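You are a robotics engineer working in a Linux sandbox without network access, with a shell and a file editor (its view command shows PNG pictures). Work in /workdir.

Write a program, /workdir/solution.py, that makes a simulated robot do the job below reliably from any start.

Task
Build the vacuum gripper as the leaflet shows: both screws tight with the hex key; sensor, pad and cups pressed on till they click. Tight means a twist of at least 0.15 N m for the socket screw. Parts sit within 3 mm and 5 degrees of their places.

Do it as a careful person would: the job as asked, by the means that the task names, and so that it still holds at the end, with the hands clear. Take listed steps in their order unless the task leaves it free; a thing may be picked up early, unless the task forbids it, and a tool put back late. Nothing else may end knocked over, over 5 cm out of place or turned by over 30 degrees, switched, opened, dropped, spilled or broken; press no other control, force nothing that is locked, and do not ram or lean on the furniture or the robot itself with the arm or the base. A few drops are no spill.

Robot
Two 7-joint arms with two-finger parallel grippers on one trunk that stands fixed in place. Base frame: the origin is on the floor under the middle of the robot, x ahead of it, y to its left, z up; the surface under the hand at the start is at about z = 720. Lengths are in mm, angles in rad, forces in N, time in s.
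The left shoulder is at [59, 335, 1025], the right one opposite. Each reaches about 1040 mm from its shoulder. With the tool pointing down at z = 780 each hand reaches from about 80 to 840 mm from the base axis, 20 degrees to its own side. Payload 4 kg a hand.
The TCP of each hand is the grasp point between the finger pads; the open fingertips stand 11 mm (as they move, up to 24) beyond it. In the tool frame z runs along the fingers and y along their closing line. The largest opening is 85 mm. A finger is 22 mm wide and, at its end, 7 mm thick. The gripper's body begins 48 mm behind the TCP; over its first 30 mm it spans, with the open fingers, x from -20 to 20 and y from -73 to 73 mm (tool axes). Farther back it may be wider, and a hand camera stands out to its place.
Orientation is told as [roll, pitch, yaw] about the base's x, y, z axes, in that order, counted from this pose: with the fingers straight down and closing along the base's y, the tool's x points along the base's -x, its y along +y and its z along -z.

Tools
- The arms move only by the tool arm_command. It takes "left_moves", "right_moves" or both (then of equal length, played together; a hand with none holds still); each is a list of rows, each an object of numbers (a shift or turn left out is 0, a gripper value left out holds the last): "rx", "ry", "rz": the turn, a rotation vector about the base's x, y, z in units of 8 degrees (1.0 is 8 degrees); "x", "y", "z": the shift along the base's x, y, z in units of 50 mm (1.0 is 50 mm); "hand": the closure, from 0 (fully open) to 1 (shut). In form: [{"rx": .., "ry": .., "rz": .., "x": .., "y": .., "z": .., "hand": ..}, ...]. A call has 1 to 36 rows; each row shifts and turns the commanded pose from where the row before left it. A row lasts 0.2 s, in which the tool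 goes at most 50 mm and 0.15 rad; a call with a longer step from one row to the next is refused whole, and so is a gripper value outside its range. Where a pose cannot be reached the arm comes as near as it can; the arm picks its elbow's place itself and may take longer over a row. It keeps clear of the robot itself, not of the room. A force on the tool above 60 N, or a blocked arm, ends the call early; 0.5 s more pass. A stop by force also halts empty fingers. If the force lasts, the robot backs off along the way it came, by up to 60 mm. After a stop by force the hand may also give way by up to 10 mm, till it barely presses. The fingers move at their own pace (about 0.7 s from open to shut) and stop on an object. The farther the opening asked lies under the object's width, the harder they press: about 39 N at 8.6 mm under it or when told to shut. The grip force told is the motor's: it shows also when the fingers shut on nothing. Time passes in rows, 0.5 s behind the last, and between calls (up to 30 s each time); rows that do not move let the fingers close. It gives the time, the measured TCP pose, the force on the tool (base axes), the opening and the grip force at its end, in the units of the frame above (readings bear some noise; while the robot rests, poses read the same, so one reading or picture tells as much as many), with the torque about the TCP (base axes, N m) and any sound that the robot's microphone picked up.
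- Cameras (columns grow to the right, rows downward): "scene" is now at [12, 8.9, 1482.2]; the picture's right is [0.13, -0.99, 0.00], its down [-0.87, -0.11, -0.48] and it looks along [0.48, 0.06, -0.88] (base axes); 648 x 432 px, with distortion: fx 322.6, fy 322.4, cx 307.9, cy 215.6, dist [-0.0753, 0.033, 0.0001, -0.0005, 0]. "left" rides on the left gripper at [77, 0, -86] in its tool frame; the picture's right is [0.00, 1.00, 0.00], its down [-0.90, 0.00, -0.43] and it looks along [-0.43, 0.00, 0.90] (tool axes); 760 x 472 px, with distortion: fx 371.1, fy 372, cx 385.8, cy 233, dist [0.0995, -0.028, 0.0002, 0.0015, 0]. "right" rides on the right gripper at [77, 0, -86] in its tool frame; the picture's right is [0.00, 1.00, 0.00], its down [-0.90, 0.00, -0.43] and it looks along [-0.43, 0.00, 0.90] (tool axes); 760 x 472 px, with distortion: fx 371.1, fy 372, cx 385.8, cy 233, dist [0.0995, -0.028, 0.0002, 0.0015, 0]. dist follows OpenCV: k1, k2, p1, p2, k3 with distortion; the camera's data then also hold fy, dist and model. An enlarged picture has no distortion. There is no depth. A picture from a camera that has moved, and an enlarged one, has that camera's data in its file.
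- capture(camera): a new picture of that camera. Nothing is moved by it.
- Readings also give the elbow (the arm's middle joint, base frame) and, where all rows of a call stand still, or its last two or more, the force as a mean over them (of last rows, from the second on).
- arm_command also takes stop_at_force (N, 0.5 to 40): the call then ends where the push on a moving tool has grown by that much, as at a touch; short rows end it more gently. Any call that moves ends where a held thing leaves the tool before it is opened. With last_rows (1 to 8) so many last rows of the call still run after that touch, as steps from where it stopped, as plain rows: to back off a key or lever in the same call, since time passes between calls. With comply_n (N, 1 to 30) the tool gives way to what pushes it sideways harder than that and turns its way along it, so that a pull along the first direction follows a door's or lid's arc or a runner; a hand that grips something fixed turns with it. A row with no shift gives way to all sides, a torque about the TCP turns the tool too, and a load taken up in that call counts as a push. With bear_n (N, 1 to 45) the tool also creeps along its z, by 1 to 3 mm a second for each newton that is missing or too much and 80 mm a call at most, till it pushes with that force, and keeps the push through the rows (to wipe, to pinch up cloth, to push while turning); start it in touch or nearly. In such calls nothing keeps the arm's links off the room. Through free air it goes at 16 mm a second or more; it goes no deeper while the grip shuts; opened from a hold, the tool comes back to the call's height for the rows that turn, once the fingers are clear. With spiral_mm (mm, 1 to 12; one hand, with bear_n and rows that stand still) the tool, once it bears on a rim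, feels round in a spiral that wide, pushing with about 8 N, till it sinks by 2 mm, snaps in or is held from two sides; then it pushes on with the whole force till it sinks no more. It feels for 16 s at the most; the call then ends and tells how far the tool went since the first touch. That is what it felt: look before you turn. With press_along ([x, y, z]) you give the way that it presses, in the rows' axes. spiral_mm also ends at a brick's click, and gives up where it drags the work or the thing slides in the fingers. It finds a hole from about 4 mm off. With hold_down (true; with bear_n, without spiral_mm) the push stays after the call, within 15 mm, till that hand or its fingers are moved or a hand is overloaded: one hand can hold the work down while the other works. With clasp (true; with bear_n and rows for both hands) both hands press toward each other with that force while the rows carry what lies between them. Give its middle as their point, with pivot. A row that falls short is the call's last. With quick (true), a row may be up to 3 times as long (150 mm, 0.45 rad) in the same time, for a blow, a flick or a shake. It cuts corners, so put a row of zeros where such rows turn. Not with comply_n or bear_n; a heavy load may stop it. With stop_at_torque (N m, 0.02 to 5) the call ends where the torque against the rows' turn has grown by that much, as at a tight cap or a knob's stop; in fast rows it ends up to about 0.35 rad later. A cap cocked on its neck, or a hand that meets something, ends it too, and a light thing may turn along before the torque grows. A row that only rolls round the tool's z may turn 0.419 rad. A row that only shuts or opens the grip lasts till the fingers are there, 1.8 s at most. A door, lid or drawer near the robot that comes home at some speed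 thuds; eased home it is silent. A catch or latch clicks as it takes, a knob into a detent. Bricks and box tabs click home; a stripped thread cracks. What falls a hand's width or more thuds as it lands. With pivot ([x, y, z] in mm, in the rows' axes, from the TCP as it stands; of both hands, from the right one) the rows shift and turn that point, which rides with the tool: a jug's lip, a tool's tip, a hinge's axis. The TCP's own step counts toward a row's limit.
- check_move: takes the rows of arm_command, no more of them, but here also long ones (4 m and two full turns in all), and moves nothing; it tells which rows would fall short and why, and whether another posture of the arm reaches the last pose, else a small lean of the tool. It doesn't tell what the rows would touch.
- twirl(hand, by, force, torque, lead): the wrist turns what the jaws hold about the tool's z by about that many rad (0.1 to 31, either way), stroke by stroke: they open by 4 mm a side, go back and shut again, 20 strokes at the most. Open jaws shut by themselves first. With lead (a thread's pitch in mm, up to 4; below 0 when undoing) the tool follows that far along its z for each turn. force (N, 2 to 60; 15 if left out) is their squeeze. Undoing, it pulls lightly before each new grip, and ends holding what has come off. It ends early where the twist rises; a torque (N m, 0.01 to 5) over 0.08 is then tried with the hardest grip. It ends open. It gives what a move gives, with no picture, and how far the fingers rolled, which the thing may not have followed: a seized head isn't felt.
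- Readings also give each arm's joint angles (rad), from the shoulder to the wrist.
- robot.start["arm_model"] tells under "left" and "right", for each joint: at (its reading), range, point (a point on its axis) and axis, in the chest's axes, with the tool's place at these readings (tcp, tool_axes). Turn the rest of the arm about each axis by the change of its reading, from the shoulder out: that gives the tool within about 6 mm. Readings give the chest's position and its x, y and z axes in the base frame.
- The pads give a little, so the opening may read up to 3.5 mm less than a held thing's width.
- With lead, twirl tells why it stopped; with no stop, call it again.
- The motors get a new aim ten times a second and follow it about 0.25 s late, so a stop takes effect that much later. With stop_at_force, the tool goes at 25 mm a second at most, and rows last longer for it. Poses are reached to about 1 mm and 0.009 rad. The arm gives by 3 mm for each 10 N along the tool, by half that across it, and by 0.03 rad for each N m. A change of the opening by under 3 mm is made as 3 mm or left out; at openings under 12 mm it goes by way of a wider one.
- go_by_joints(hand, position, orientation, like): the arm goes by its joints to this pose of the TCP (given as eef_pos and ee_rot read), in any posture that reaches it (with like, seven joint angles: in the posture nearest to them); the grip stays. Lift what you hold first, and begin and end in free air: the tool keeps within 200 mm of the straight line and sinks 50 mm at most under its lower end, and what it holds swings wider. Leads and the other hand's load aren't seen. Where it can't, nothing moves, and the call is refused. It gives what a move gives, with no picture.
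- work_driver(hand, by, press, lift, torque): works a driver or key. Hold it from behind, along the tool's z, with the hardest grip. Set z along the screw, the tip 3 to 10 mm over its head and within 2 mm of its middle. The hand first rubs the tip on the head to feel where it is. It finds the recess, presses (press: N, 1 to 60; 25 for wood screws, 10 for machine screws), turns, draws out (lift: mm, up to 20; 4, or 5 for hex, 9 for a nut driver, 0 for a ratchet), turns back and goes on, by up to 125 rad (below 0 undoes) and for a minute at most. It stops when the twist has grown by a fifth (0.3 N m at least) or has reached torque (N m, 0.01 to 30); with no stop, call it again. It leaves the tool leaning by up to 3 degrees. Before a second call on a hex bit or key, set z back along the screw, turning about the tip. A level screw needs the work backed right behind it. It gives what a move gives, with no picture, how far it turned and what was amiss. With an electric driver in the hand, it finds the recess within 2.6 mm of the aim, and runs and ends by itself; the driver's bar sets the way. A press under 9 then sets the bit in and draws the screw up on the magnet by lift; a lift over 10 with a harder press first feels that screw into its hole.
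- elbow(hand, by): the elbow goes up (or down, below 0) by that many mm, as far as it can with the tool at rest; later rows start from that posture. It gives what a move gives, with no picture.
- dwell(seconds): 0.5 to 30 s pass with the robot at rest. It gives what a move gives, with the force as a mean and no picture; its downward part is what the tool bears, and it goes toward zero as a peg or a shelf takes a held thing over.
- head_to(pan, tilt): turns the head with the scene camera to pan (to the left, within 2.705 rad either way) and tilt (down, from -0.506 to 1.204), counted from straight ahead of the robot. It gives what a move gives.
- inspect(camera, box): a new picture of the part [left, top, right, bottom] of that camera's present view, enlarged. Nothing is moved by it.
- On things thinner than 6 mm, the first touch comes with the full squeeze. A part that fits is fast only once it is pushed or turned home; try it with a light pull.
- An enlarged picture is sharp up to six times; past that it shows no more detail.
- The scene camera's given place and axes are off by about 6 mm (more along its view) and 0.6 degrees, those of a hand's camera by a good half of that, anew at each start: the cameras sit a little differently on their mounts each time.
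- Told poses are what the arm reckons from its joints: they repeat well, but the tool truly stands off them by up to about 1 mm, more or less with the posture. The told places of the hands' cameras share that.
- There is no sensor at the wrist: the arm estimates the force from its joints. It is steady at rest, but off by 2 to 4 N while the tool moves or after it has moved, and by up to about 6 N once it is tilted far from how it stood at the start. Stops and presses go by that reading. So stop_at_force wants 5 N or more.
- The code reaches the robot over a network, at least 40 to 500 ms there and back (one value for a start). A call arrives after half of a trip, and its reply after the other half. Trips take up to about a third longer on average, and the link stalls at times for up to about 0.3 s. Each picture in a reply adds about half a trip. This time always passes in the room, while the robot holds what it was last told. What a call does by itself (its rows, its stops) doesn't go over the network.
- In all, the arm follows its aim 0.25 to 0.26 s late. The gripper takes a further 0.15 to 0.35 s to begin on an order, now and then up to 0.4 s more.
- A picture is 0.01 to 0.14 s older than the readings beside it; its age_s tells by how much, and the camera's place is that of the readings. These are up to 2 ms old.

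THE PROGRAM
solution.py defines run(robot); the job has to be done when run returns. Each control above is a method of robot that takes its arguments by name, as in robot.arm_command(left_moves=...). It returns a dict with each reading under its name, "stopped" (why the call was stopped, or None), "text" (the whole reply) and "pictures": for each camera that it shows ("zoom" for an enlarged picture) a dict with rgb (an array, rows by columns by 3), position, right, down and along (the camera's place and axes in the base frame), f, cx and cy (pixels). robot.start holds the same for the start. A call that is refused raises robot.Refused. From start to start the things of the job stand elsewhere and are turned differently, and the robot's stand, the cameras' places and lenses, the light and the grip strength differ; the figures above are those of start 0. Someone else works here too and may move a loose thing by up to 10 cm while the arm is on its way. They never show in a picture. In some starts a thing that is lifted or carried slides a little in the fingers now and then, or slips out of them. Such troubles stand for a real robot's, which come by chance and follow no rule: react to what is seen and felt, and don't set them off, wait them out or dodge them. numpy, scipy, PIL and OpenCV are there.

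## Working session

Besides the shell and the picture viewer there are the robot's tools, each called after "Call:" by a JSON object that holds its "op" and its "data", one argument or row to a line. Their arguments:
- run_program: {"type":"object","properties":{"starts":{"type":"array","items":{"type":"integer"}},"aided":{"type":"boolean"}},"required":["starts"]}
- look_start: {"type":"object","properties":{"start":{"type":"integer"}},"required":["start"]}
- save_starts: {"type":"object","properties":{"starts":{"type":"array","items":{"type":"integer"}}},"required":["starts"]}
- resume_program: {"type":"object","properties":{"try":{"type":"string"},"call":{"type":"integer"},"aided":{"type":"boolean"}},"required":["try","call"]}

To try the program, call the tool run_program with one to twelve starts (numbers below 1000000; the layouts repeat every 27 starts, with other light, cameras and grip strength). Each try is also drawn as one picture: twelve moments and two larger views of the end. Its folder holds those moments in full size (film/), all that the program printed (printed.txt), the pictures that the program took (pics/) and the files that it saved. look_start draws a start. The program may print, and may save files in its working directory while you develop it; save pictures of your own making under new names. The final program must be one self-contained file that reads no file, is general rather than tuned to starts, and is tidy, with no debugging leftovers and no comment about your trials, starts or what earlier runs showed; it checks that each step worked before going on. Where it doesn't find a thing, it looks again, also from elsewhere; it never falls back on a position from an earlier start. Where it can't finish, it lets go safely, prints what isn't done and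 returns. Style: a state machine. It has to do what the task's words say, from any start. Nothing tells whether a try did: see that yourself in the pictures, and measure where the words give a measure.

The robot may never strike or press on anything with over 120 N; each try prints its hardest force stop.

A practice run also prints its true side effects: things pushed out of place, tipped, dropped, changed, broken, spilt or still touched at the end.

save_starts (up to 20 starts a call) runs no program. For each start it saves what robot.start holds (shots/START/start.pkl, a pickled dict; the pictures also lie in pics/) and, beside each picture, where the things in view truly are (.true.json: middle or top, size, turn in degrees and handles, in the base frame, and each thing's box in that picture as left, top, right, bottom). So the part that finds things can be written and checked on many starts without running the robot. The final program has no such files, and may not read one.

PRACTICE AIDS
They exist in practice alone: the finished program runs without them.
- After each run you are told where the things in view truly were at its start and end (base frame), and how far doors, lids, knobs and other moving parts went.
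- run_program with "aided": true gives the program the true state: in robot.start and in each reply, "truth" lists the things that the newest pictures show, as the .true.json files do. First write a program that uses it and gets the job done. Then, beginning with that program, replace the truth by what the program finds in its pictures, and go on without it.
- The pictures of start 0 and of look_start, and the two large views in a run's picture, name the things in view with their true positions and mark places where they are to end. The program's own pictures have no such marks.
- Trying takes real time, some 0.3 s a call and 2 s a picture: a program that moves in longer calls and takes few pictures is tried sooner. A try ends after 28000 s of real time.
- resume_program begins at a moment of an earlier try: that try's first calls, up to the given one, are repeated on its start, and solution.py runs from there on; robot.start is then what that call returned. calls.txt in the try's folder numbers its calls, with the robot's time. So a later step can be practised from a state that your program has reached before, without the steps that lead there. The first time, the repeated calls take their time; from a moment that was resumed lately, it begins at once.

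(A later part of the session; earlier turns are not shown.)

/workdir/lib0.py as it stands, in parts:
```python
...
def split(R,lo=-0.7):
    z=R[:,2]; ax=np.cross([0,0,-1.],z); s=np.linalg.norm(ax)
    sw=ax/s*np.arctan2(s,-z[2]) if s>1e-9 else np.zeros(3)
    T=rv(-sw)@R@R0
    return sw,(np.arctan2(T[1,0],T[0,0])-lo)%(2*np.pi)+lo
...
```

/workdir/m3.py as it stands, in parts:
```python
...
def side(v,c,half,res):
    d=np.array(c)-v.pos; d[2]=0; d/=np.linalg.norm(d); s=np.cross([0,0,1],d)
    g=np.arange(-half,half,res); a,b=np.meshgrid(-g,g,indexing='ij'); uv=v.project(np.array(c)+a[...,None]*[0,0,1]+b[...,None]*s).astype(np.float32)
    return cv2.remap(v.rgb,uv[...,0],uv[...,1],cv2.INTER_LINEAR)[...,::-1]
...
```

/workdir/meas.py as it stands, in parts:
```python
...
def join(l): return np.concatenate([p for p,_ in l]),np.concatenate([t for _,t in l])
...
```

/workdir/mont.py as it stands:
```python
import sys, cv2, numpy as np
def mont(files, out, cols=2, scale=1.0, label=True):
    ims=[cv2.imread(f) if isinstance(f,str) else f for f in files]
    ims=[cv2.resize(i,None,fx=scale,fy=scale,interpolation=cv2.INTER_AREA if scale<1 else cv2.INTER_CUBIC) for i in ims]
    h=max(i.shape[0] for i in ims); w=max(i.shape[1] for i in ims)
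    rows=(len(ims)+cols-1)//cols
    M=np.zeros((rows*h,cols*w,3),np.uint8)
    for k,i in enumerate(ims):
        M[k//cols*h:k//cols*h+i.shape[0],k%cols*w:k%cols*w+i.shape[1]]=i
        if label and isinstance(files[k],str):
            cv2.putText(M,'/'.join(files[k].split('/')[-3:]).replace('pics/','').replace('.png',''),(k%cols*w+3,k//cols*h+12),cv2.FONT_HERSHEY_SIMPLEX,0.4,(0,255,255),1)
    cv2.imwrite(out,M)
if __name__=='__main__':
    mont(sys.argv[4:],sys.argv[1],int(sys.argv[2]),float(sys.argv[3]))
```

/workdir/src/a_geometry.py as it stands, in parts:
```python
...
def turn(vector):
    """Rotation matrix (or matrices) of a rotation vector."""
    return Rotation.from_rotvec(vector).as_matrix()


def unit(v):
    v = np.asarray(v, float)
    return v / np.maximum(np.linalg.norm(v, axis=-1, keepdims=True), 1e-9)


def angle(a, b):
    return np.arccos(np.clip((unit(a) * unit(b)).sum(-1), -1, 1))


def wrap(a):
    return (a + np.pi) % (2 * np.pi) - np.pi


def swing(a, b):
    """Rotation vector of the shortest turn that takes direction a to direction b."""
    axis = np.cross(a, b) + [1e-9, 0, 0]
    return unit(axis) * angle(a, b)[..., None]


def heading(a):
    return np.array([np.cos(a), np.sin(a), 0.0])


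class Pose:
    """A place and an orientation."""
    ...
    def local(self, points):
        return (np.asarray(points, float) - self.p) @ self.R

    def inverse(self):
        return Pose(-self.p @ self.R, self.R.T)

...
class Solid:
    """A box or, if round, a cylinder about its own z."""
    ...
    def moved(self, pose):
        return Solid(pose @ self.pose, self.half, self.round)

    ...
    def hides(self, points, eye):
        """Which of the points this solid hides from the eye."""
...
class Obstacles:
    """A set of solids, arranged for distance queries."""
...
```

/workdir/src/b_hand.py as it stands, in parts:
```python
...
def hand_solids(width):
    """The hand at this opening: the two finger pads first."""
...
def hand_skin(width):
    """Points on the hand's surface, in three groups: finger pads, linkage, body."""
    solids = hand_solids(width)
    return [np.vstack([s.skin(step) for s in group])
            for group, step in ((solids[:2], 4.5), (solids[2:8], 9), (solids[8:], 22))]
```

View /workdir/v/a.png

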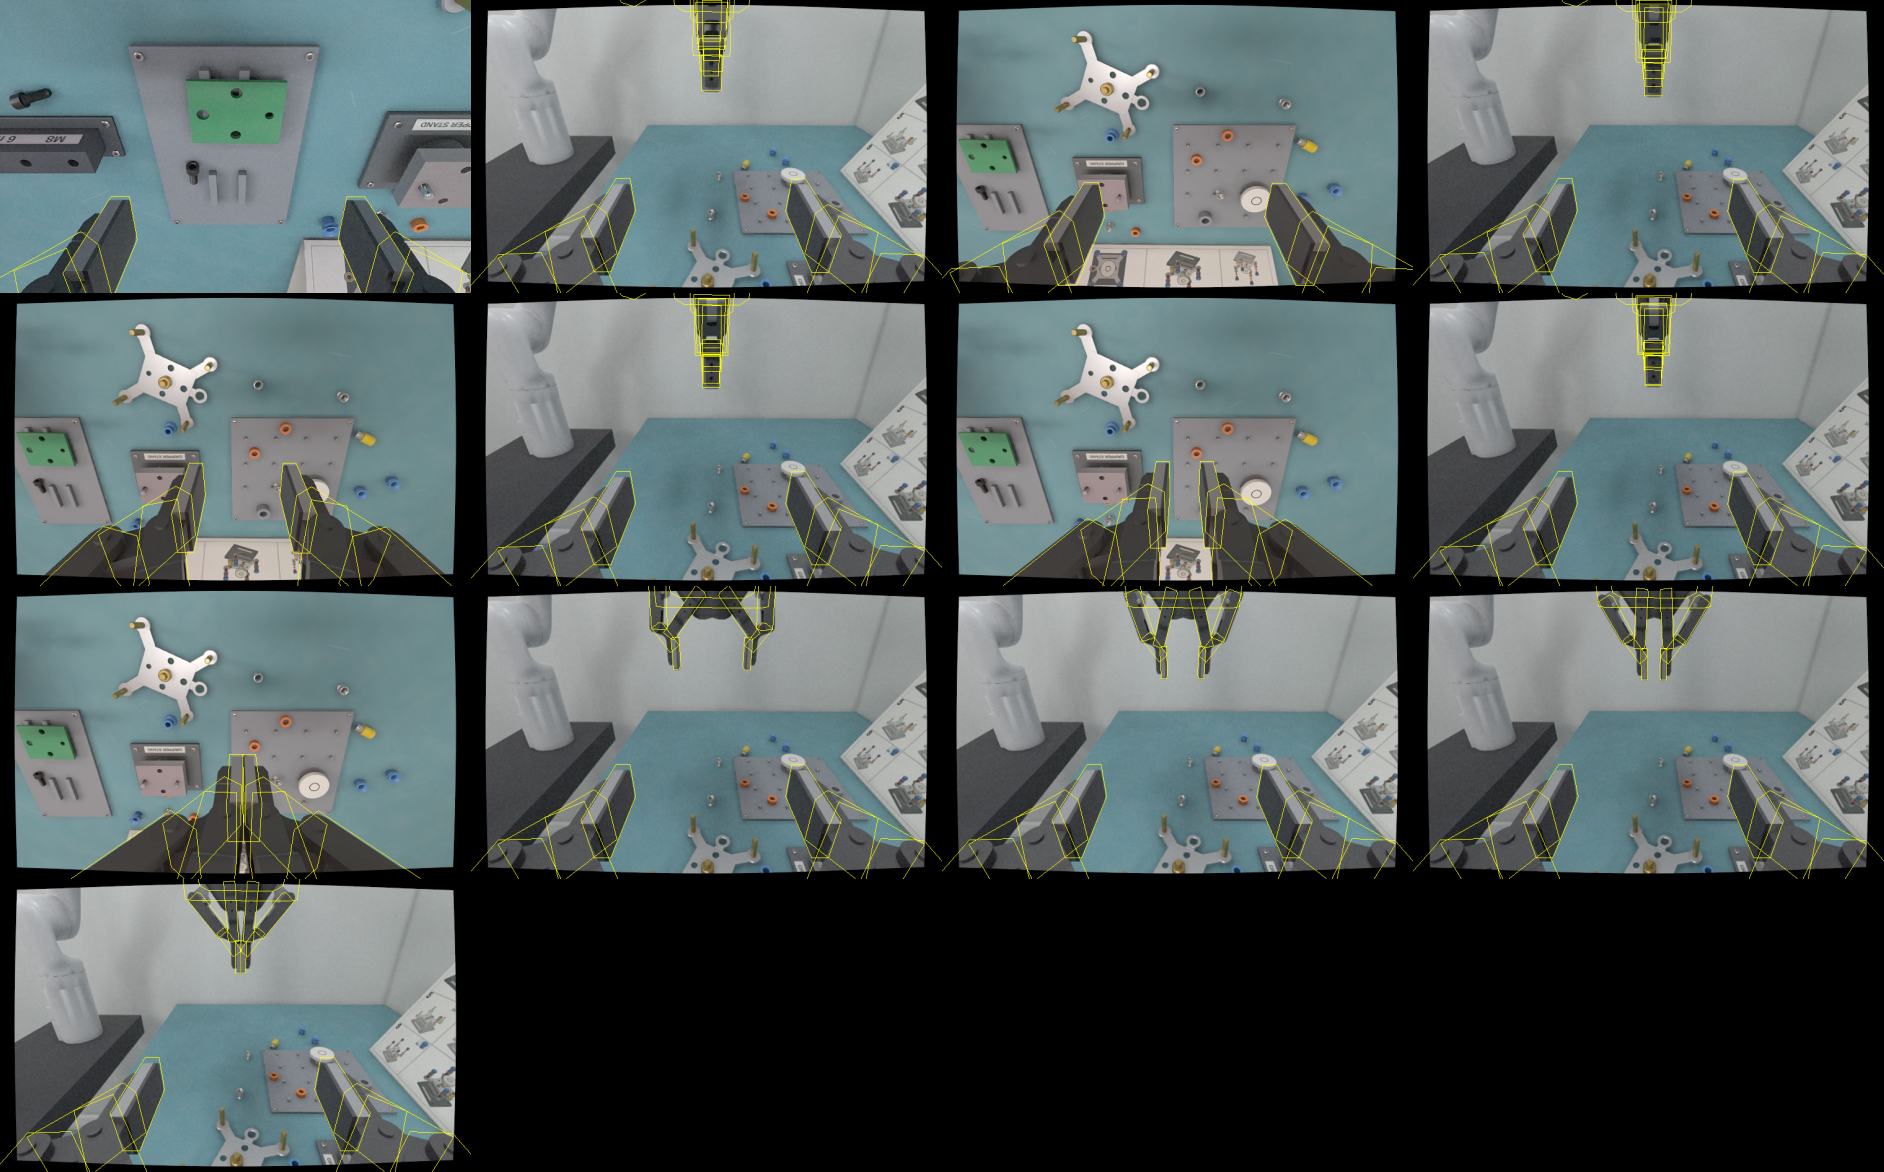

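```bash
cd /workdir && cat > src/d_arm.py <<'EOF'
# ---------------------------------------------------------------------------------------------
# The arms
# ---------------------------------------------------------------------------------------------

UPPER_ARM, FOREARM, WRIST_TO_TCP = 420.8, 314.3, 309.5


class Trouble(Exception):
    """A step did not work and is worth another try."""


class Dropped(Trouble):
    """The held thing has left the fingers."""


def tool_turn(lean, yaw):
    """The tool's orientation: turned by yaw about the vertical, then leaned by a rotation vector."""
    return turn(lean) @ turn(np.multiply.outer(yaw, UP)) @ DOWNWARD


def lean_and_yaw(R):
    """The inverse of tool_turn."""
    lean = swing(-UP, R[..., 2])
    upright = turn(-lean) @ R @ DOWNWARD
    return lean, np.arctan2(upright[..., 1, 0], upright[..., 0, 0])


class Arm:
    """One arm with its gripper. Its natural yaw has the hand camera on the side far from the shoulder."""

    def __init__(self, robot, name):
        self.robot, self.name = robot, name
        self.side = 1 if name == "left" else -1
        self.shoulder = np.array([59.0, 335.0 * self.side, 1025.0])
        self.reply = robot.start
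        self.sounds = ""

    def read(self, what):
        return self.reply[f"{self.name}_{what}"]

    @property
    def pose(self):
        return Pose(self.read("eef_pos"), Rotation.from_euler("xyz", self.read("ee_rot")).as_matrix() @ DOWNWARD)

    @property
    def opening(self):
        return self.read("opening")

    @property
    def force(self):
        return np.array(self.read("wrist_force"))

    def azimuth(self, p):
        return np.arctan2(p[..., 1] - self.shoulder[1], p[..., 0] - self.shoulder[0])

    def leaning(self, p, lean=0.0, twist=0.0):
        """The orientation at p that leans away from the shoulder, twisted from the natural yaw."""
        a = self.azimuth(p)
        return tool_turn(np.multiply.outer(-lean, heading(a + np.pi / 2)), a + np.pi + twist)

    def strain(self, p, R):
        """How awkward tool poses are with the elbow up; infinite where the arm cannot take them."""
        z = R[..., 2]
        span = p - WRIST_TO_TCP * z - self.shoulder
        reach = np.linalg.norm(span, axis=-1)
        out = unit(span)
        across = unit(np.cross(UP, out))
        cos = np.clip((UPPER_ARM ** 2 + reach ** 2 - FOREARM ** 2) / (2 * UPPER_ARM * reach), -1, 1)[..., None]
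        forearm = unit(span - UPPER_ARM * (cos * out + np.sqrt(1 - cos ** 2) * np.cross(out, across)))
        roll = abs(np.arctan2((z * across).sum(-1), (z * np.cross(across, forearm)).sum(-1)))
        bend = angle(z, forearm)
        spin = angle(R[..., 1], np.cross(z, forearm))
        twist = abs(wrap(lean_and_yaw(R)[1] - self.azimuth(p) - np.pi))
        excess = [(reach - 690) / 25, (420 - reach) / 40, (0.55 - bend) / 0.2, (bend - 1.75) / 0.15,
                  (spin - 1.7) / 0.5, roll / 1.3, twist / 2.2]
        able = ((reach > 345) & (reach < 731) & (bend > 0.25) & (bend < 1.97)
                & (roll < 1.9) & (spin < 2.55) & (twist < 2.55))
        return np.where(able, sum(np.maximum(e, 0) ** 2 for e in excess), np.inf)

    def within_reach(self, pose, reach=715.0):
        """The pose, drawn toward the shoulder if the arm would have to stretch for it."""
        span = pose.p - WRIST_TO_TCP * pose.axis - self.shoulder
        excess = np.hypot(*span[:2]) - np.sqrt(reach ** 2 - span[2] ** 2)
        return pose + -max(excess, 0) * unit(span * [1, 1, 0])

    def between(self, start, goal, step, twist_near=0.0):
        """Poses from start to goal, a row apart, on the side of the turn that the wrist allows."""
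        (lean0, yaw0), (lean1, yaw1) = lean_and_yaw(start.R), lean_and_yaw(goal.R)
        middle0, middle1 = self.azimuth(start.p) + np.pi + twist_near, self.azimuth(goal.p) + np.pi
        yaw0, yaw1 = middle0 + wrap(yaw0 - middle0), middle1 + wrap(yaw1 - middle1)
        turned = np.hypot(np.linalg.norm(lean1 - lean0), yaw1 - yaw0)
        n = int(np.ceil(max(1, np.linalg.norm(goal.p - start.p) / step, turned / 0.13)))
        return [Pose(start.p + t * (goal.p - start.p), tool_turn(lean0 + t * (lean1 - lean0), yaw0 + t * (yaw1 - yaw0)))
                for t in np.arange(1, n + 1) / n]

    def rows(self, legs):
        """Rows of arm_command for legs of (goal pose, mm per row), from where the tool stands."""
        rows, last, twist = [], self.pose, -self.side * self.read("joint angles")[6]
        for goal, step in legs:
            for pose in self.between(last, goal, step, twist):
                spin = Rotation.from_matrix(pose.R @ last.R.T).as_rotvec() / np.radians(8)
                values = [*(pose.p - last.p) / 50, *spin]
                rows.append(dict(zip(("x", "y", "z", "rx", "ry", "rz"), map(float, values))))
                last = pose
            twist = 0.0
        return rows

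    def call(self, tool, **arguments):
        self.reply = getattr(self.robot, tool)(**arguments)
        self.sounds += "".join(line for line in self.reply["text"].split("\n") if line.startswith("heard"))
        if "left the tool" in (self.reply["stopped"] or ""):
            raise Dropped("the part slipped out of the fingers")
        return self.reply["stopped"]

    def play(self, rows, **options):
        """Plays the rows; tells why they were stopped, if they were."""
        for i in range(0, len(rows), 36):
            stopped = self.call("arm_command", **{self.name + "_moves": rows[i:i + 36]}, **options)
            if stopped:
                return stopped
        return None

    def off(self, goal):
        """The tool's distance from the goal, with a turn counted at a lever of 100 mm."""
        pose = self.pose
        return np.linalg.norm(pose.p - goal.p) + 100 * Rotation.from_matrix(pose.R @ goal.R.T).magnitude()

    def go(self, legs, width=None):
        """Moves through free air, and sets the opening on the way."""
        rows = self.rows(legs)
        if width is not None:
            rows[0]["hand"] = float(np.clip(1 - width / STROKE, 0, 1))
        stopped = self.play(rows)
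        goal = legs[-1][0]
        if not stopped and self.off(goal) > 8:
            stopped = self.play(self.rows([(goal, 25)]))
        if stopped or self.off(goal) > 12:
            raise Trouble(f"the {self.name} arm did not get to its goal ({stopped})")

    def settle(self, goal, tolerance=0.5):
        """Takes out what is left of the error after a move."""
        for gain in (1.0, 0.7, 0.7):
            pose = self.pose
            if np.linalg.norm(pose.p - goal.p) < tolerance and self.off(goal) < tolerance + 0.8:
                return
            self.play(self.rows([(Pose(pose.p + gain * (goal.p - pose.p), goal.R), 8)]) + [{}])

    def feel(self, goal, force=6.0, step=4.0):
        """Moves slowly to the goal or to a touch; tells how far it stayed short along the way."""
        way = unit(goal.p - self.pose.p)
        self.play(self.rows([(goal, step)]), stop_at_force=force)
        return float((goal.p - self.pose.p) @ way)

    def set_width(self, width):
        self.play([{"hand": float(np.clip(1 - width / STROKE, 0, 1))}])

    def raise_elbow(self):
        """Brings the elbow back up if it has swung out to the side."""
        pose = self.pose
        across = unit(np.cross(UP, pose.p - WRIST_TO_TCP * pose.axis - self.shoulder))
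        if abs((self.read("elbow") - self.shoulder) @ across) > 90:
            self.call("elbow", hand=self.name, by=200)


EOF
cat > src/e_view.py <<'EOF'
# ---------------------------------------------------------------------------------------------
# Pictures
# ---------------------------------------------------------------------------------------------

def camera_pose(picture):
    return Pose(picture["position"], np.array([picture["right"], picture["down"], picture["along"]]).T)


def misplacement(error):
    """The pose that a vector of three shifts and three turns (at a lever of 200 mm) stands for."""
    return Pose(error[:3], turn(error[3:] / 200))


class View:
    """A picture without distortion, its camera, and the solids of the hand that are in its way."""

    def __init__(self, picture, error=np.zeros(6), hand=(), shrink=1):
        self.rgb = cv2.resize(np.float32(picture["rgb"]), None, fx=1 / shrink, fy=1 / shrink,
                              interpolation=cv2.INTER_AREA)
        self.f = picture["f"] / shrink
        self.centre = (np.array([picture["cx"], picture["cy"]]) + 0.5) / shrink - 0.5
        self.size = np.array(self.rgb.shape[1::-1])
        self.told = camera_pose(picture)
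        self.pose = self.told @ misplacement(error)
        self.hand = list(hand)
        self.soft = cv2.GaussianBlur(self.rgb, (0, 0), 0.8)
        self.tone = np.sqrt(self.soft + 4)

    def project(self, points):
        c = self.pose.local(points)
        return c[..., :2] / np.maximum(c[..., 2:], 1) * self.f + self.centre

    def rays(self, pixels):
        flat = (np.asarray(pixels, float) - self.centre) / self.f
        return unit(np.concatenate([flat, np.ones_like(flat[..., :1])], -1) @ self.pose.R.T)

    def on_level(self, pixels, z):
        rays = self.rays(pixels)
        return self.pose.p + rays * (z - self.pose.p[2]) / rays[..., 2:]

    def scale(self, point):
        """Pixels per mm at this point."""
        return self.f / self.pose.local(point)[2]

    def inside(self, pixels, border=3):
        return ((pixels > border) & (pixels < self.size - 1 - border)).all(-1)

    def cover(self, solids, grow=0.0):
        """The mask of the pixels on which these solids lie."""
        mask = np.zeros(self.rgb.shape[:2], np.uint8)
        for solid in solids:
            corners = solid.corners(grow)
            if self.pose.local(corners)[:, 2].min() > 5:
                cv2.fillConvexPoly(mask, cv2.convexHull(np.int32(self.project(corners) * 4)), 1, shift=2)
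        return mask > 0


def sample(image, pixels):
    """The image's values at a two-dimensional array of pixel places."""
    return cv2.remap(image, np.float32(pixels), None, cv2.INTER_LINEAR, borderMode=cv2.BORDER_REPLICATE)


class Camera:
    """The camera of one hand; error is how it sits off its told place."""

    def __init__(self, arm):
        picture = arm.robot.start["pictures"][arm.name]
        self.arm = arm
        self.mount = arm.pose.inverse() @ camera_pose(picture)
        self.f, self.centre = picture["f"], np.array([picture["cx"], picture["cy"]])
        self.size = np.array(picture["rgb"].shape[1::-1])
        self.error = np.zeros(6)

    def shoot(self, point, field, shrink=1):
        """An enlarged picture that is centred on the point and about field mm high there."""
        tool = self.arm.pose
        c = (tool @ self.mount @ misplacement(self.error)).local(point)
        flat = c[:2] / c[2]
        middle = self.centre + self.f * flat * (1 + 0.1 * flat @ flat)
        half = self.size / 2 * np.clip(self.f * field / c[2] / self.size[1], 1 / 6, 1)
        middle = np.clip(middle, half, self.size - half)
        reply = self.arm.robot.inspect(camera=self.arm.name, box=[int(x) for x in (*middle - half, *middle + half)])
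        hand = [s.moved(tool) for s in hand_solids(round(self.arm.opening))[:8]]
        return View(reply["pictures"]["zoom"], self.error, hand, shrink)

    def vantages(self, point, sights, distance):
        """For each line of sight, the best tool pose to look at the point from, and its cost."""
        lean, twist = (a.ravel() for a in np.meshgrid(np.arange(-0.1, 0.65, 0.1), np.arange(-1.8, 1.81, 0.3)))
        R = self.arm.leaning(point, lean, twist)
        turned = Rotation.from_matrix(R @ self.arm.pose.R.T).magnitude()
        found = []
        for sight in sights:
            p = point - distance * sight - R @ self.mount.p
            c = sight @ (R @ self.mount.R)
            right, down = c[:, 0] / c[:, 2], c[:, 1] / c[:, 2]
            cost = (self.arm.strain(p, R) + (right / 0.4) ** 4 + ((down + 0.18) / 0.2) ** 4 + 0.5 * turned
                    + np.linalg.norm(p - self.arm.pose.p, axis=1) / 500)
            best = cost.argmin()
            found.append((cost[best], Pose(p[best], R[best])))
        return found


def sight_lines(slant, count=12):
    """Lines of sight that slant from straight down toward all sides."""
    return [np.sin(slant) * heading(a) - np.cos(slant) * UP for a in np.arange(count) * 2 * np.pi / count]


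EOF
cat > gather.py <<'EOF'
import os
os.environ['OMP_NUM_THREADS']='1'
for f in ('a_geometry','b_hand','d_arm','e_view'): exec(open(f'/workdir/src/{f}.py').read())
import pickle,time
FIX=[(0,215,110,100),(0,-200,110,70),(0,0,50,60),(-20,-375,23,75)]
def layout(v):
    res=3.; xs=np.arange(250,1050,res); ys=np.arange(-800,800,res)
    X,Y=np.meshgrid(xs,ys,indexing='ij')
    im=sample(v.rgb,v.project(np.stack([X,Y,0*X+724],-1)))+5
    t=np.log(im[...,0])-0.5*np.log(im[...,1]*im[...,2])
    f=np.clip((t-np.percentile(t,25))/0.4,0,1).astype(np.float32)
    u,w=np.meshgrid(np.arange(-180,181,res),np.arange(-510,511,res),indexing='ij')
    d=np.min([np.maximum(abs(u-x)-hx,abs(w-y)-hy) for x,y,hx,hy in FIX],0)
    T=(-np.clip(d/3,-1,1)*(abs(d)<18)).astype(np.float32); T[T<0]*=-T[T>0].sum()/T[T<0].sum()
    s=cv2.matchTemplate(f,T,cv2.TM_CCORR); i,j=np.unravel_index(s.argmax(),s.shape)
    return np.array([xs[i]+180,ys[j]+510,720])
def run(robot):
    t0=time.time(); shots=[]; raw=robot.inspect; tag=[None]
    class R:
        start=robot.start
        def __getattr__(s,k): return getattr(robot,k)
        def inspect(s,**kw):
            r=raw(**kw); p=dict(r['pictures']['zoom']); p['png']=cv2.imencode('.png',p.pop('rgb'))[1]; p['tag']=tag[0]; p['hand']=kw['camera']
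            if kw['camera']!='scene': a=arms[kw['camera']]; p['tool']=(a.pose.p,a.pose.R); p['opening']=a.opening; p['q']=a.read('joint angles')
            shots.append(p); return r
    rb=R(); arms={n:Arm(rb,n) for n in('left','right')}; cams={n:Camera(a) for n,a in arms.items()}
    def park(a):
        p=np.array([470,340*a.side,1010.]); a.go([(Pose(p,a.leaning(p)),45)]); a.raise_elbow()
    for a in arms.values(): park(a)
    tag[0]=('scene',); v=View(rb.inspect(camera='scene',box=[0,0,648,432])['pictures']['zoom'])
    S=layout(v); print('stand',S)
    c=v.project(S+[100,0,0]); b=np.clip([c[0]-200,c[1]-150,c[0]+200,c[1]+117],0,[648,432,648,432]); rb.inspect(camera='scene',box=[int(x) for x in b])
    W=Obstacles([s.moved(Pose(S)) for s in [box(0,0,-50,40,900,900),box(0,0,0,62,50,60),box(-20,-420,0,112,38,14),Solid(Pose((150+129,50,153),turn([0,0.7,0])),(3,240,200))]])
    def clear(P): return W.gap(P(np.vstack(hand_skin(85))),25)>=25
    def view(n,pt,sights,dists,field,t,extra=lambda s:0):
        a=arms[n]; L=[(c+extra(s)+k*0.7,P,s) for k,d in enumerate(dists) for (c,P),s in zip(cams[n].vantages(pt,sights,d),sights)]
        for c,P,s in sorted(L,key=lambda x:x[0]):
            if c<50 and clear(P): break
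        else: print('no view',n,t); return None
        z=max(a.pose.p[2],P.p[2]); legs=[(P,45)]
        if any(not W.gap(q(np.vstack(hand_skin(85))),15)>=15 for q in a.between(a.pose,P,25)):
            legs=[(a.within_reach(Pose([*a.pose.p[:2],900],a.pose.R)),45),(a.within_reach(Pose([*P.p[:2],900],P.R)),45),(P,45)]
        try: a.go(legs)
        except Trouble as e: print(e,t,np.round(P.p),a.pose.p,a.read('joint angles'))
        a.raise_elbow(); tag[0]=t; cams[n].shoot(pt,field)
        if c>6: print('cost',round(c,1),t)
        return s
    T=robot.start['truth']
    for n in ('left','right'):
        a=arms[n]; pt=S+[0,0,40]
        for tw,lean,d in ((0,0.45,230),(1.6,0.35,200),(2.4,0.3,260),(-1.6,0.35,200),(-2.4,0.3,260)):
            R_=a.leaning(pt,lean,tw); M=cams[n].mount
            P=Pose(pt-R_@M((0,-0.12*d,d)),R_)
            if not np.isfinite(a.strain(P.p,P.R)) : print('cal strain',n,tw); P=a.within_reach(P,725)
            P=P+UP*max(0,860-P.p[2])
            try: a.go([(P,45)])
            except Trouble as e: print(e,tw,np.round(P.p),a.pose.p,a.read('joint angles'))
            tag[0]=('cal',); cams[n].shoot(pt,150)
        ys=(0,220,440) if n=='left' else (-220,-440)
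        for k,y in enumerate(ys):
            for x in (90,-80,-250)[::1 if k%2==0 else -1]:
                view(n,S+[x,y,0],[-UP]+sight_lines(0.2)+sight_lines(0.4),(300,350),220,('survey',x,y),lambda s:15*(1+s[2]))
        mine=[t for t in T if (t['centre'][1]>0)==(n=='left')]
        while mine:
            t=min(mine,key=lambda t:np.linalg.norm(a.pose.p[:2]-t['centre'][:2])); mine.remove(t); pt=np.array(t['centre'])
            field={'gripper plate':190,'flange gasket':130,'lifting pad':100}.get(t['name'],64)
            s=view(n,pt,sight_lines(0.5),(230,270,320),field,('part',t))
            if s is not None: view(n,pt,[q for q in sight_lines(0.5) if angle(q,s)>0.62],(230,270,320),field,('part',t))
        if n=='right':
            pt=S+[-20,-420,100]; s=view(n,pt,sight_lines(0.5),(230,270),130,('key',)); view(n,pt,[q for q in sight_lines(0.5) if angle(q,s)>0.62],(230,270),130,('key',))
        a.go([(a.within_reach(Pose([*a.pose.p[:2],max(900,a.pose.p[2])],a.pose.R)),45)]); park(a)
    pickle.dump(dict(S=S,shots=shots,truth=T),open('data.pkl','wb'))
    print('pics',len(shots),'sim',a.reply['time_s'],'real',round(time.time()-t0),'at',time.strftime('%X',time.gmtime(t0)))
EOF
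cp gather.py solution.py
```

```text
(no output)
```

Call:
{"op": "run_program", "data": {
  "starts": [0,19,2],
  "aided": true
}}

```text
start 0: the program ran to its end; ended at 178 s after 126 calls; force stops 0; side effects: none; picture: runs/013_start0/film.png
truly, at the start (base frame, mm): flange gasket middle [588.0, -221.0, 736.0], turned -91.0 degrees; gripper plate middle [477.0, -8.0, 741.0], turned 65.0 degrees; stem spring middle [499.0, 257.0, 728.0], turned 112.0 degrees; guide collar middle [550.0, 173.0, 731.0], turned 105.0 degrees; stem spring middle [665.0, 169.0, 734.0], turned 101.0 degrees; guide collar middle [702.0, -39.0, 729.0], turned -108.0 degrees; stem spring middle [480.0, 126.0, 728.0], turned -118.0 degrees; guide collar middle [767.0, 6.0, 725.0], turned -18.0 degrees; stem spring middle [750.0, -45.0, 728.0], turned -100.0 degrees; guide collar middle [596.0, 125.0, 731.0], turned 41.0 degrees; lifting pad middle [666.0, 230.0, 739.0], turned -60.0 degrees; cell sensor middle [568.0, 305.0, 728.0], turned 64.0 degrees; socket screw middle [667.0, -264.0, 731.0], turned 57.0 degrees; socket screw middle [579.0, -389.0, 725.0], turned 104.0 degrees; suction cup middle [761.0, -107.0, 729.0], turned 57.0 degrees; suction cup middle [679.0, 324.0, 729.0], turned 121.0 degrees
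truly, at the end (base frame, mm): flange gasket middle [588.0, -221.0, 736.0], turned -91.0 degrees; gripper plate middle [477.0, -8.0, 741.0], turned 65.0 degrees; stem spring middle [499.0, 257.0, 728.0], turned 112.0 degrees; guide collar middle [550.0, 173.0, 731.0], turned 105.0 degrees; stem spring middle [665.0, 169.0, 734.0], turned 101.0 degrees; guide collar middle [702.0, -39.0, 729.0], turned -108.0 degrees; stem spring middle [480.0, 126.0, 728.0], turned -118.0 degrees; guide collar middle [767.0, 6.0, 725.0], turned -18.0 degrees; stem spring middle [750.0, -45.0, 728.0], turned -100.0 degrees; guide collar middle [596.0, 125.0, 731.0], turned 41.0 degrees; lifting pad middle [666.0, 230.0, 739.0], turned -60.0 degrees; cell sensor middle [568.0, 305.0, 728.0], turned 64.0 degrees; socket screw middle [667.0, -264.0, 731.0], turned 57.0 degrees; socket screw middle [579.0, -389.0, 725.0], turned 104.0 degrees; suction cup middle [761.0, -107.0, 729.0], turned 57.0 degrees; suction cup middle [679.0, 324.0, 729.0], turned 121.0 degrees
stand [649. -32. 720.]
pics 61 sim 177.6 real 206 at 09:22:22

start 19: the program ran to its end; ended at 178 s after 126 calls; force stops 0; side effects: none; picture: runs/013_start19/film.png
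truly, at the start (base frame, mm): flange gasket middle [657.0, -283.0, 734.0], turned -89.0 degrees; gripper plate middle [751.0, -169.0, 748.0], turned 12.0 degrees; stem spring middle [795.0, 288.0, 728.0], turned -63.0 degrees; guide collar middle [646.0, -73.0, 733.0], turned 7.0 degrees; stem spring middle [458.0, 115.0, 728.0], turned 148.0 degrees; guide collar middle [856.0, 269.0, 725.0], turned -101.0 degrees; stem spring middle [592.0, 78.0, 734.0], turned 66.0 degrees; guide collar middle [771.0, 146.0, 731.0], turned -23.0 degrees; stem spring middle [661.0, 285.0, 728.0], turned -101.0 degrees; guide collar middle [513.0, 153.0, 725.0], turned -8.0 degrees; lifting pad middle [692.0, 45.0, 739.0], turned -142.0 degrees; cell sensor middle [558.0, -172.0, 728.0], turned -2.0 degrees; socket screw middle [576.0, -449.0, 725.0], turned 99.0 degrees; socket screw middle [598.0, -216.0, 731.0], turned 166.0 degrees; suction cup middle [824.0, 85.0, 729.0], turned -53.0 degrees; suction cup middle [546.0, 114.0, 729.0], turned -87.0 degrees
truly, at the end (base frame, mm): flange gasket middle [657.0, -283.0, 734.0], turned -89.0 degrees; gripper plate middle [751.0, -169.0, 748.0], turned 12.0 degrees; stem spring middle [795.0, 288.0, 728.0], turned -63.0 degrees; guide collar middle [646.0, -73.0, 733.0], turned 7.0 degrees; stem spring middle [458.0, 115.0, 728.0], turned 148.0 degrees; guide collar middle [856.0, 269.0, 725.0], turned -101.0 degrees; stem spring middle [592.0, 78.0, 734.0], turned 66.0 degrees; guide collar middle [771.0, 146.0, 731.0], turned -23.0 degrees; stem spring middle [661.0, 285.0, 728.0], turned -101.0 degrees; guide collar middle [513.0, 153.0, 725.0], turned -8.0 degrees; lifting pad middle [692.0, 45.0, 739.0], turned -142.0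 degrees; cell sensor middle [558.0, -172.0, 728.0], turned -2.0 degrees; socket screw middle [576.0, -449.0, 725.0], turned 99.0 degrees; socket screw middle [598.0, -216.0, 731.0], turned 166.0 degrees; suction cup middle [824.0, 85.0, 729.0], turned -53.0 degrees; suction cup middle [546.0, 114.0, 729.0], turned -87.0 degrees
stand [697. -74. 720.]
pics 61 sim 177.6 real 207 at 09:22:22

start 2: the program ran to its end; ended at 158 s after 126 calls; force stops 0; side effects: none; picture: runs/013_start2/film.png
truly, at the start (base frame, mm): flange gasket middle [559.0, -189.0, 734.0], turned -90.0 degrees; gripper plate middle [605.0, -50.0, 748.0], turned 178.0 degrees; stem spring middle [714.0, 94.0, 728.0], turned 28.0 degrees; guide collar middle [398.0, 85.0, 725.0], turned -151.0 degrees; stem spring middle [464.0, 208.0, 728.0], turned 105.0 degrees; guide collar middle [661.0, -219.0, 731.0], turned 33.0 degrees; stem spring middle [829.0, 244.0, 728.0], turned 96.0 degrees; guide collar middle [698.0, 197.0, 731.0], turned 16.0 degrees; stem spring middle [442.0, -11.0, 728.0], turned 108.0 degrees; guide collar middle [466.0, 105.0, 725.0], turned -18.0 degrees; lifting pad middle [699.0, 421.0, 733.0], turned -137.0 degrees; cell sensor middle [674.0, 52.0, 728.0], turned 172.0 degrees; socket screw middle [660.0, -336.0, 725.0], turned 1.0 degrees; socket screw middle [652.0, -139.0, 731.0], turned 37.0 degrees; suction cup middle [514.0, 170.0, 735.0], turned -98.0 degrees; suction cup middle [505.0, 57.0, 729.0], turned 64.0 degrees
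truly, at the end (base frame, mm): flange gasket middle [559.0, -189.0, 734.0], turned -90.0 degrees; gripper plate middle [605.0, -50.0, 748.0], turned 178.0 degrees; stem spring middle [714.0, 94.0, 728.0], turned 28.0 degrees; guide collar middle [398.0, 85.0, 725.0], turned -151.0 degrees; stem spring middle [464.0, 208.0, 728.0], turned 105.0 degrees; guide collar middle [661.0, -219.0, 731.0], turned 33.0 degrees; stem spring middle [829.0, 244.0, 728.0], turned 96.0 degrees; guide collar middle [698.0, 197.0, 731.0], turned 16.0 degrees; stem spring middle [442.0, -11.0, 728.0], turned 108.0 degrees; guide collar middle [466.0, 105.0, 725.0], turned -18.0 degrees; lifting pad middle [699.0, 421.0, 733.0], turned -137.0 degrees; cell sensor middle [674.0, 52.0, 728.0], turned 172.0 degrees; socket screw middle [660.0, -336.0, 725.0], turned 1.0 degrees; socket screw middle [652.0, -139.0, 731.0], turned 37.0 degrees; suction cup middle [514.0, 170.0, 735.0], turned -98.0 degrees; suction cup middle [505.0, 57.0, 729.0], turned 64.0 degrees
stand [586.  22. 720.]
pics 61 sim 158.4 real 188 at 09:22:22
```

```bash
cd /workdir
cat > dat.py <<'EOF'
import os
os.environ['OMP_NUM_THREADS']='1'
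import glob,pickle,numpy as np,cv2
from mont import mont
def load(k):
    f=sorted(glob.glob(f'/workdir/runs/01[3-5]_start{k}/data.pkl'))[-1]; D=pickle.load(open(f,'rb'))
    return D
def pic(p):
    q=dict(p); q['rgb']=cv2.imdecode(p['png'],1); return q
EOF
python3 - <<'EOF'
from dat import *
D=load(19); mont([pic(p)['rgb'][...,::-1] for p in D['shots']],'v/a.png',8,0.32)
EOF
ls runs/013_start19; du -sh runs/013_start19
```

```text
calls.txt
data.pkl
film
film.png
pics
printed.txt
solution.py
51M	runs/013_start19
```

View /workdir/v/a.png

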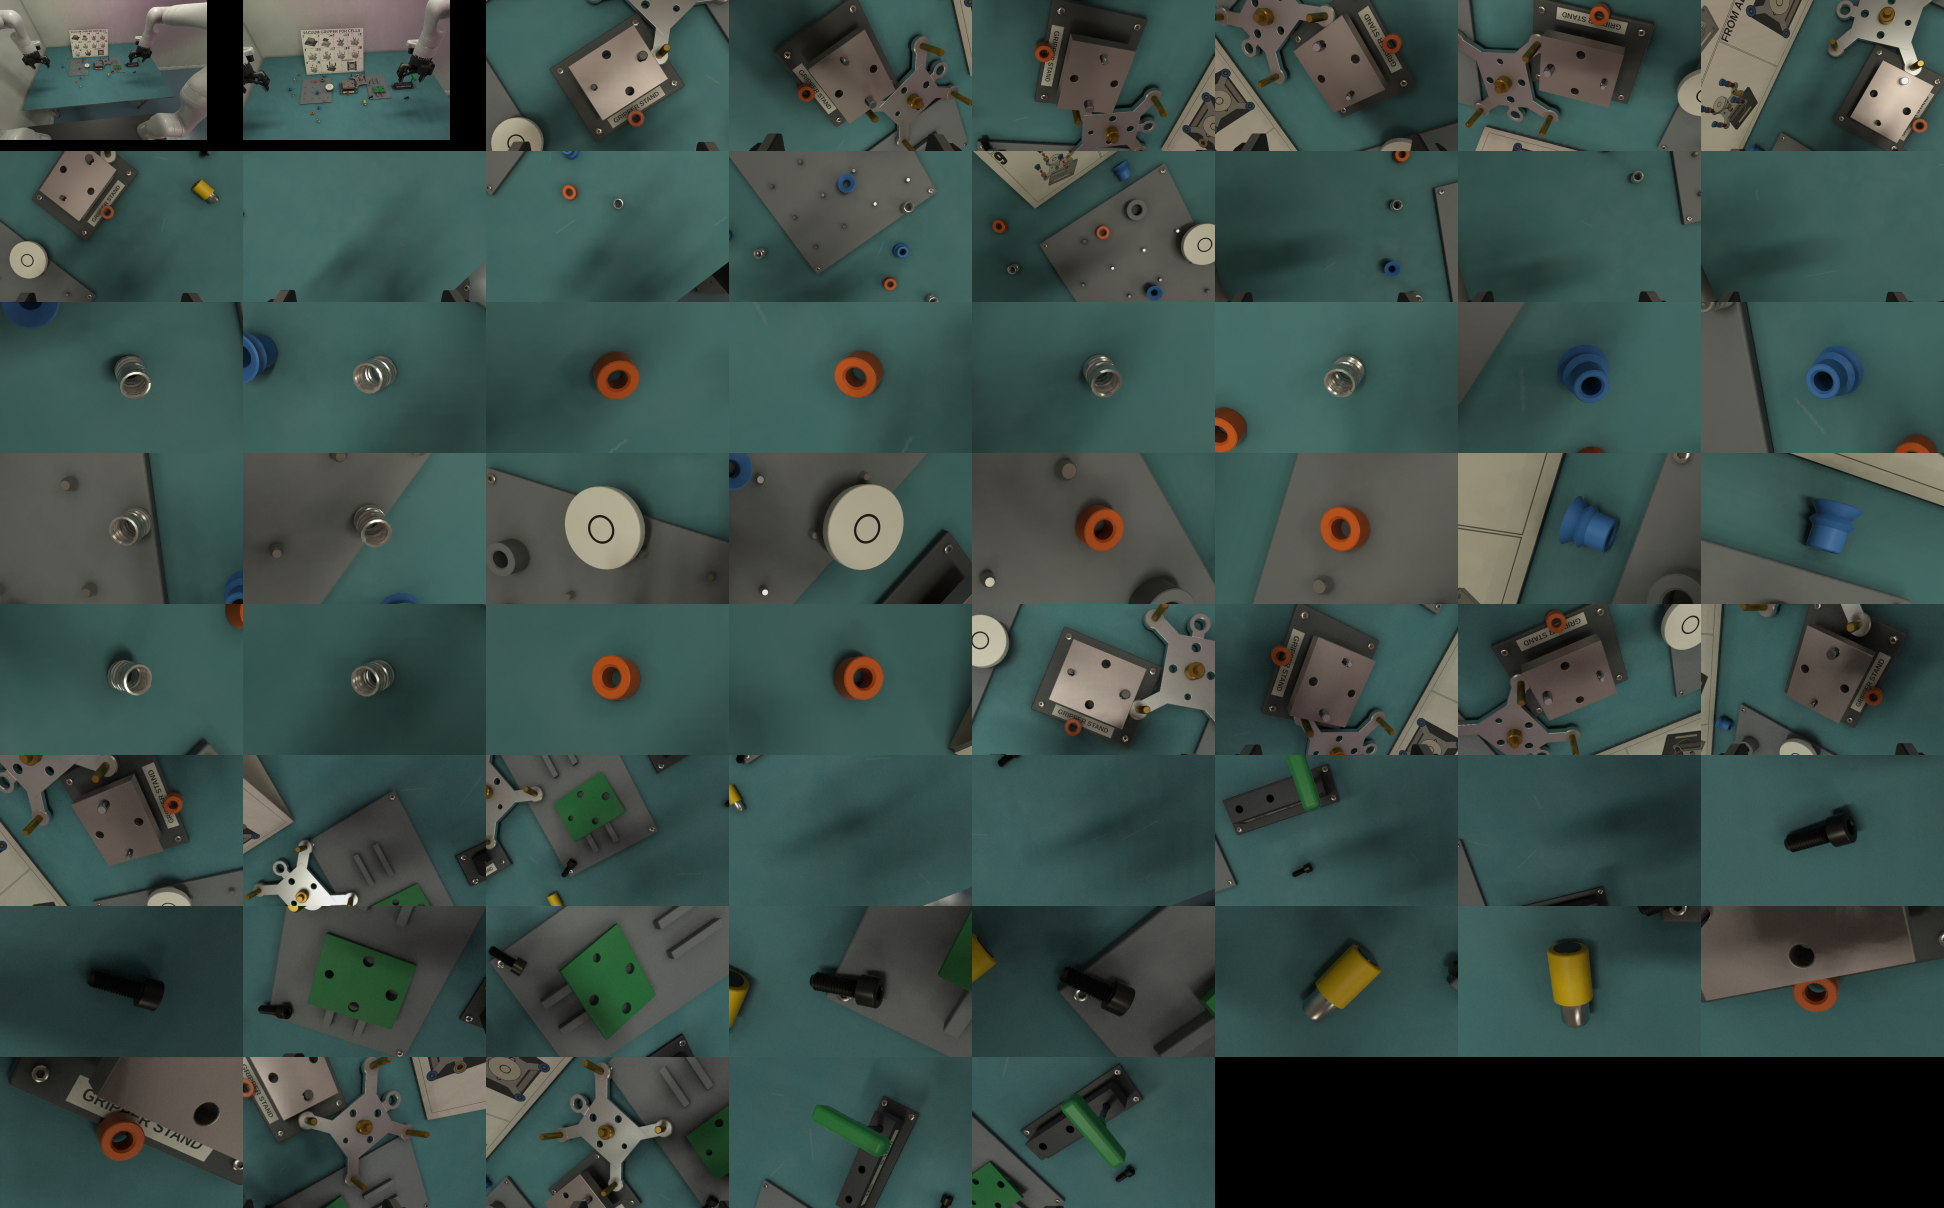

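```bash
cd /workdir && python3 - <<'EOF'
s=open('gather.py').read()
s=s.replace("""            s=view(n,pt,sight_lines(0.5),(230,270,320),field,('part',t))
            if s is not None: view(n,pt,[q for q in sight_lines(0.5) if angle(q,s)>0.62],(230,270,320),field,('part',t))""",
"""            occ=lambda q: 8*np.mean(box(S[0],S[1],749,778,31,38).hides(pt+RING[::6]*10,pt-q*240))
            s=view(n,pt,sight_lines(0.5),(230,270,320),field,('part',t),occ)
            if s is not None: view(n,pt,[q for q in sight_lines(0.5) if angle(q,s)>0.62],(230,270,320),field,('part',t),occ)""")
open('gather.py','w').write(s)
EOF
cp gather.py solution.py
```

```text
(no output)
```

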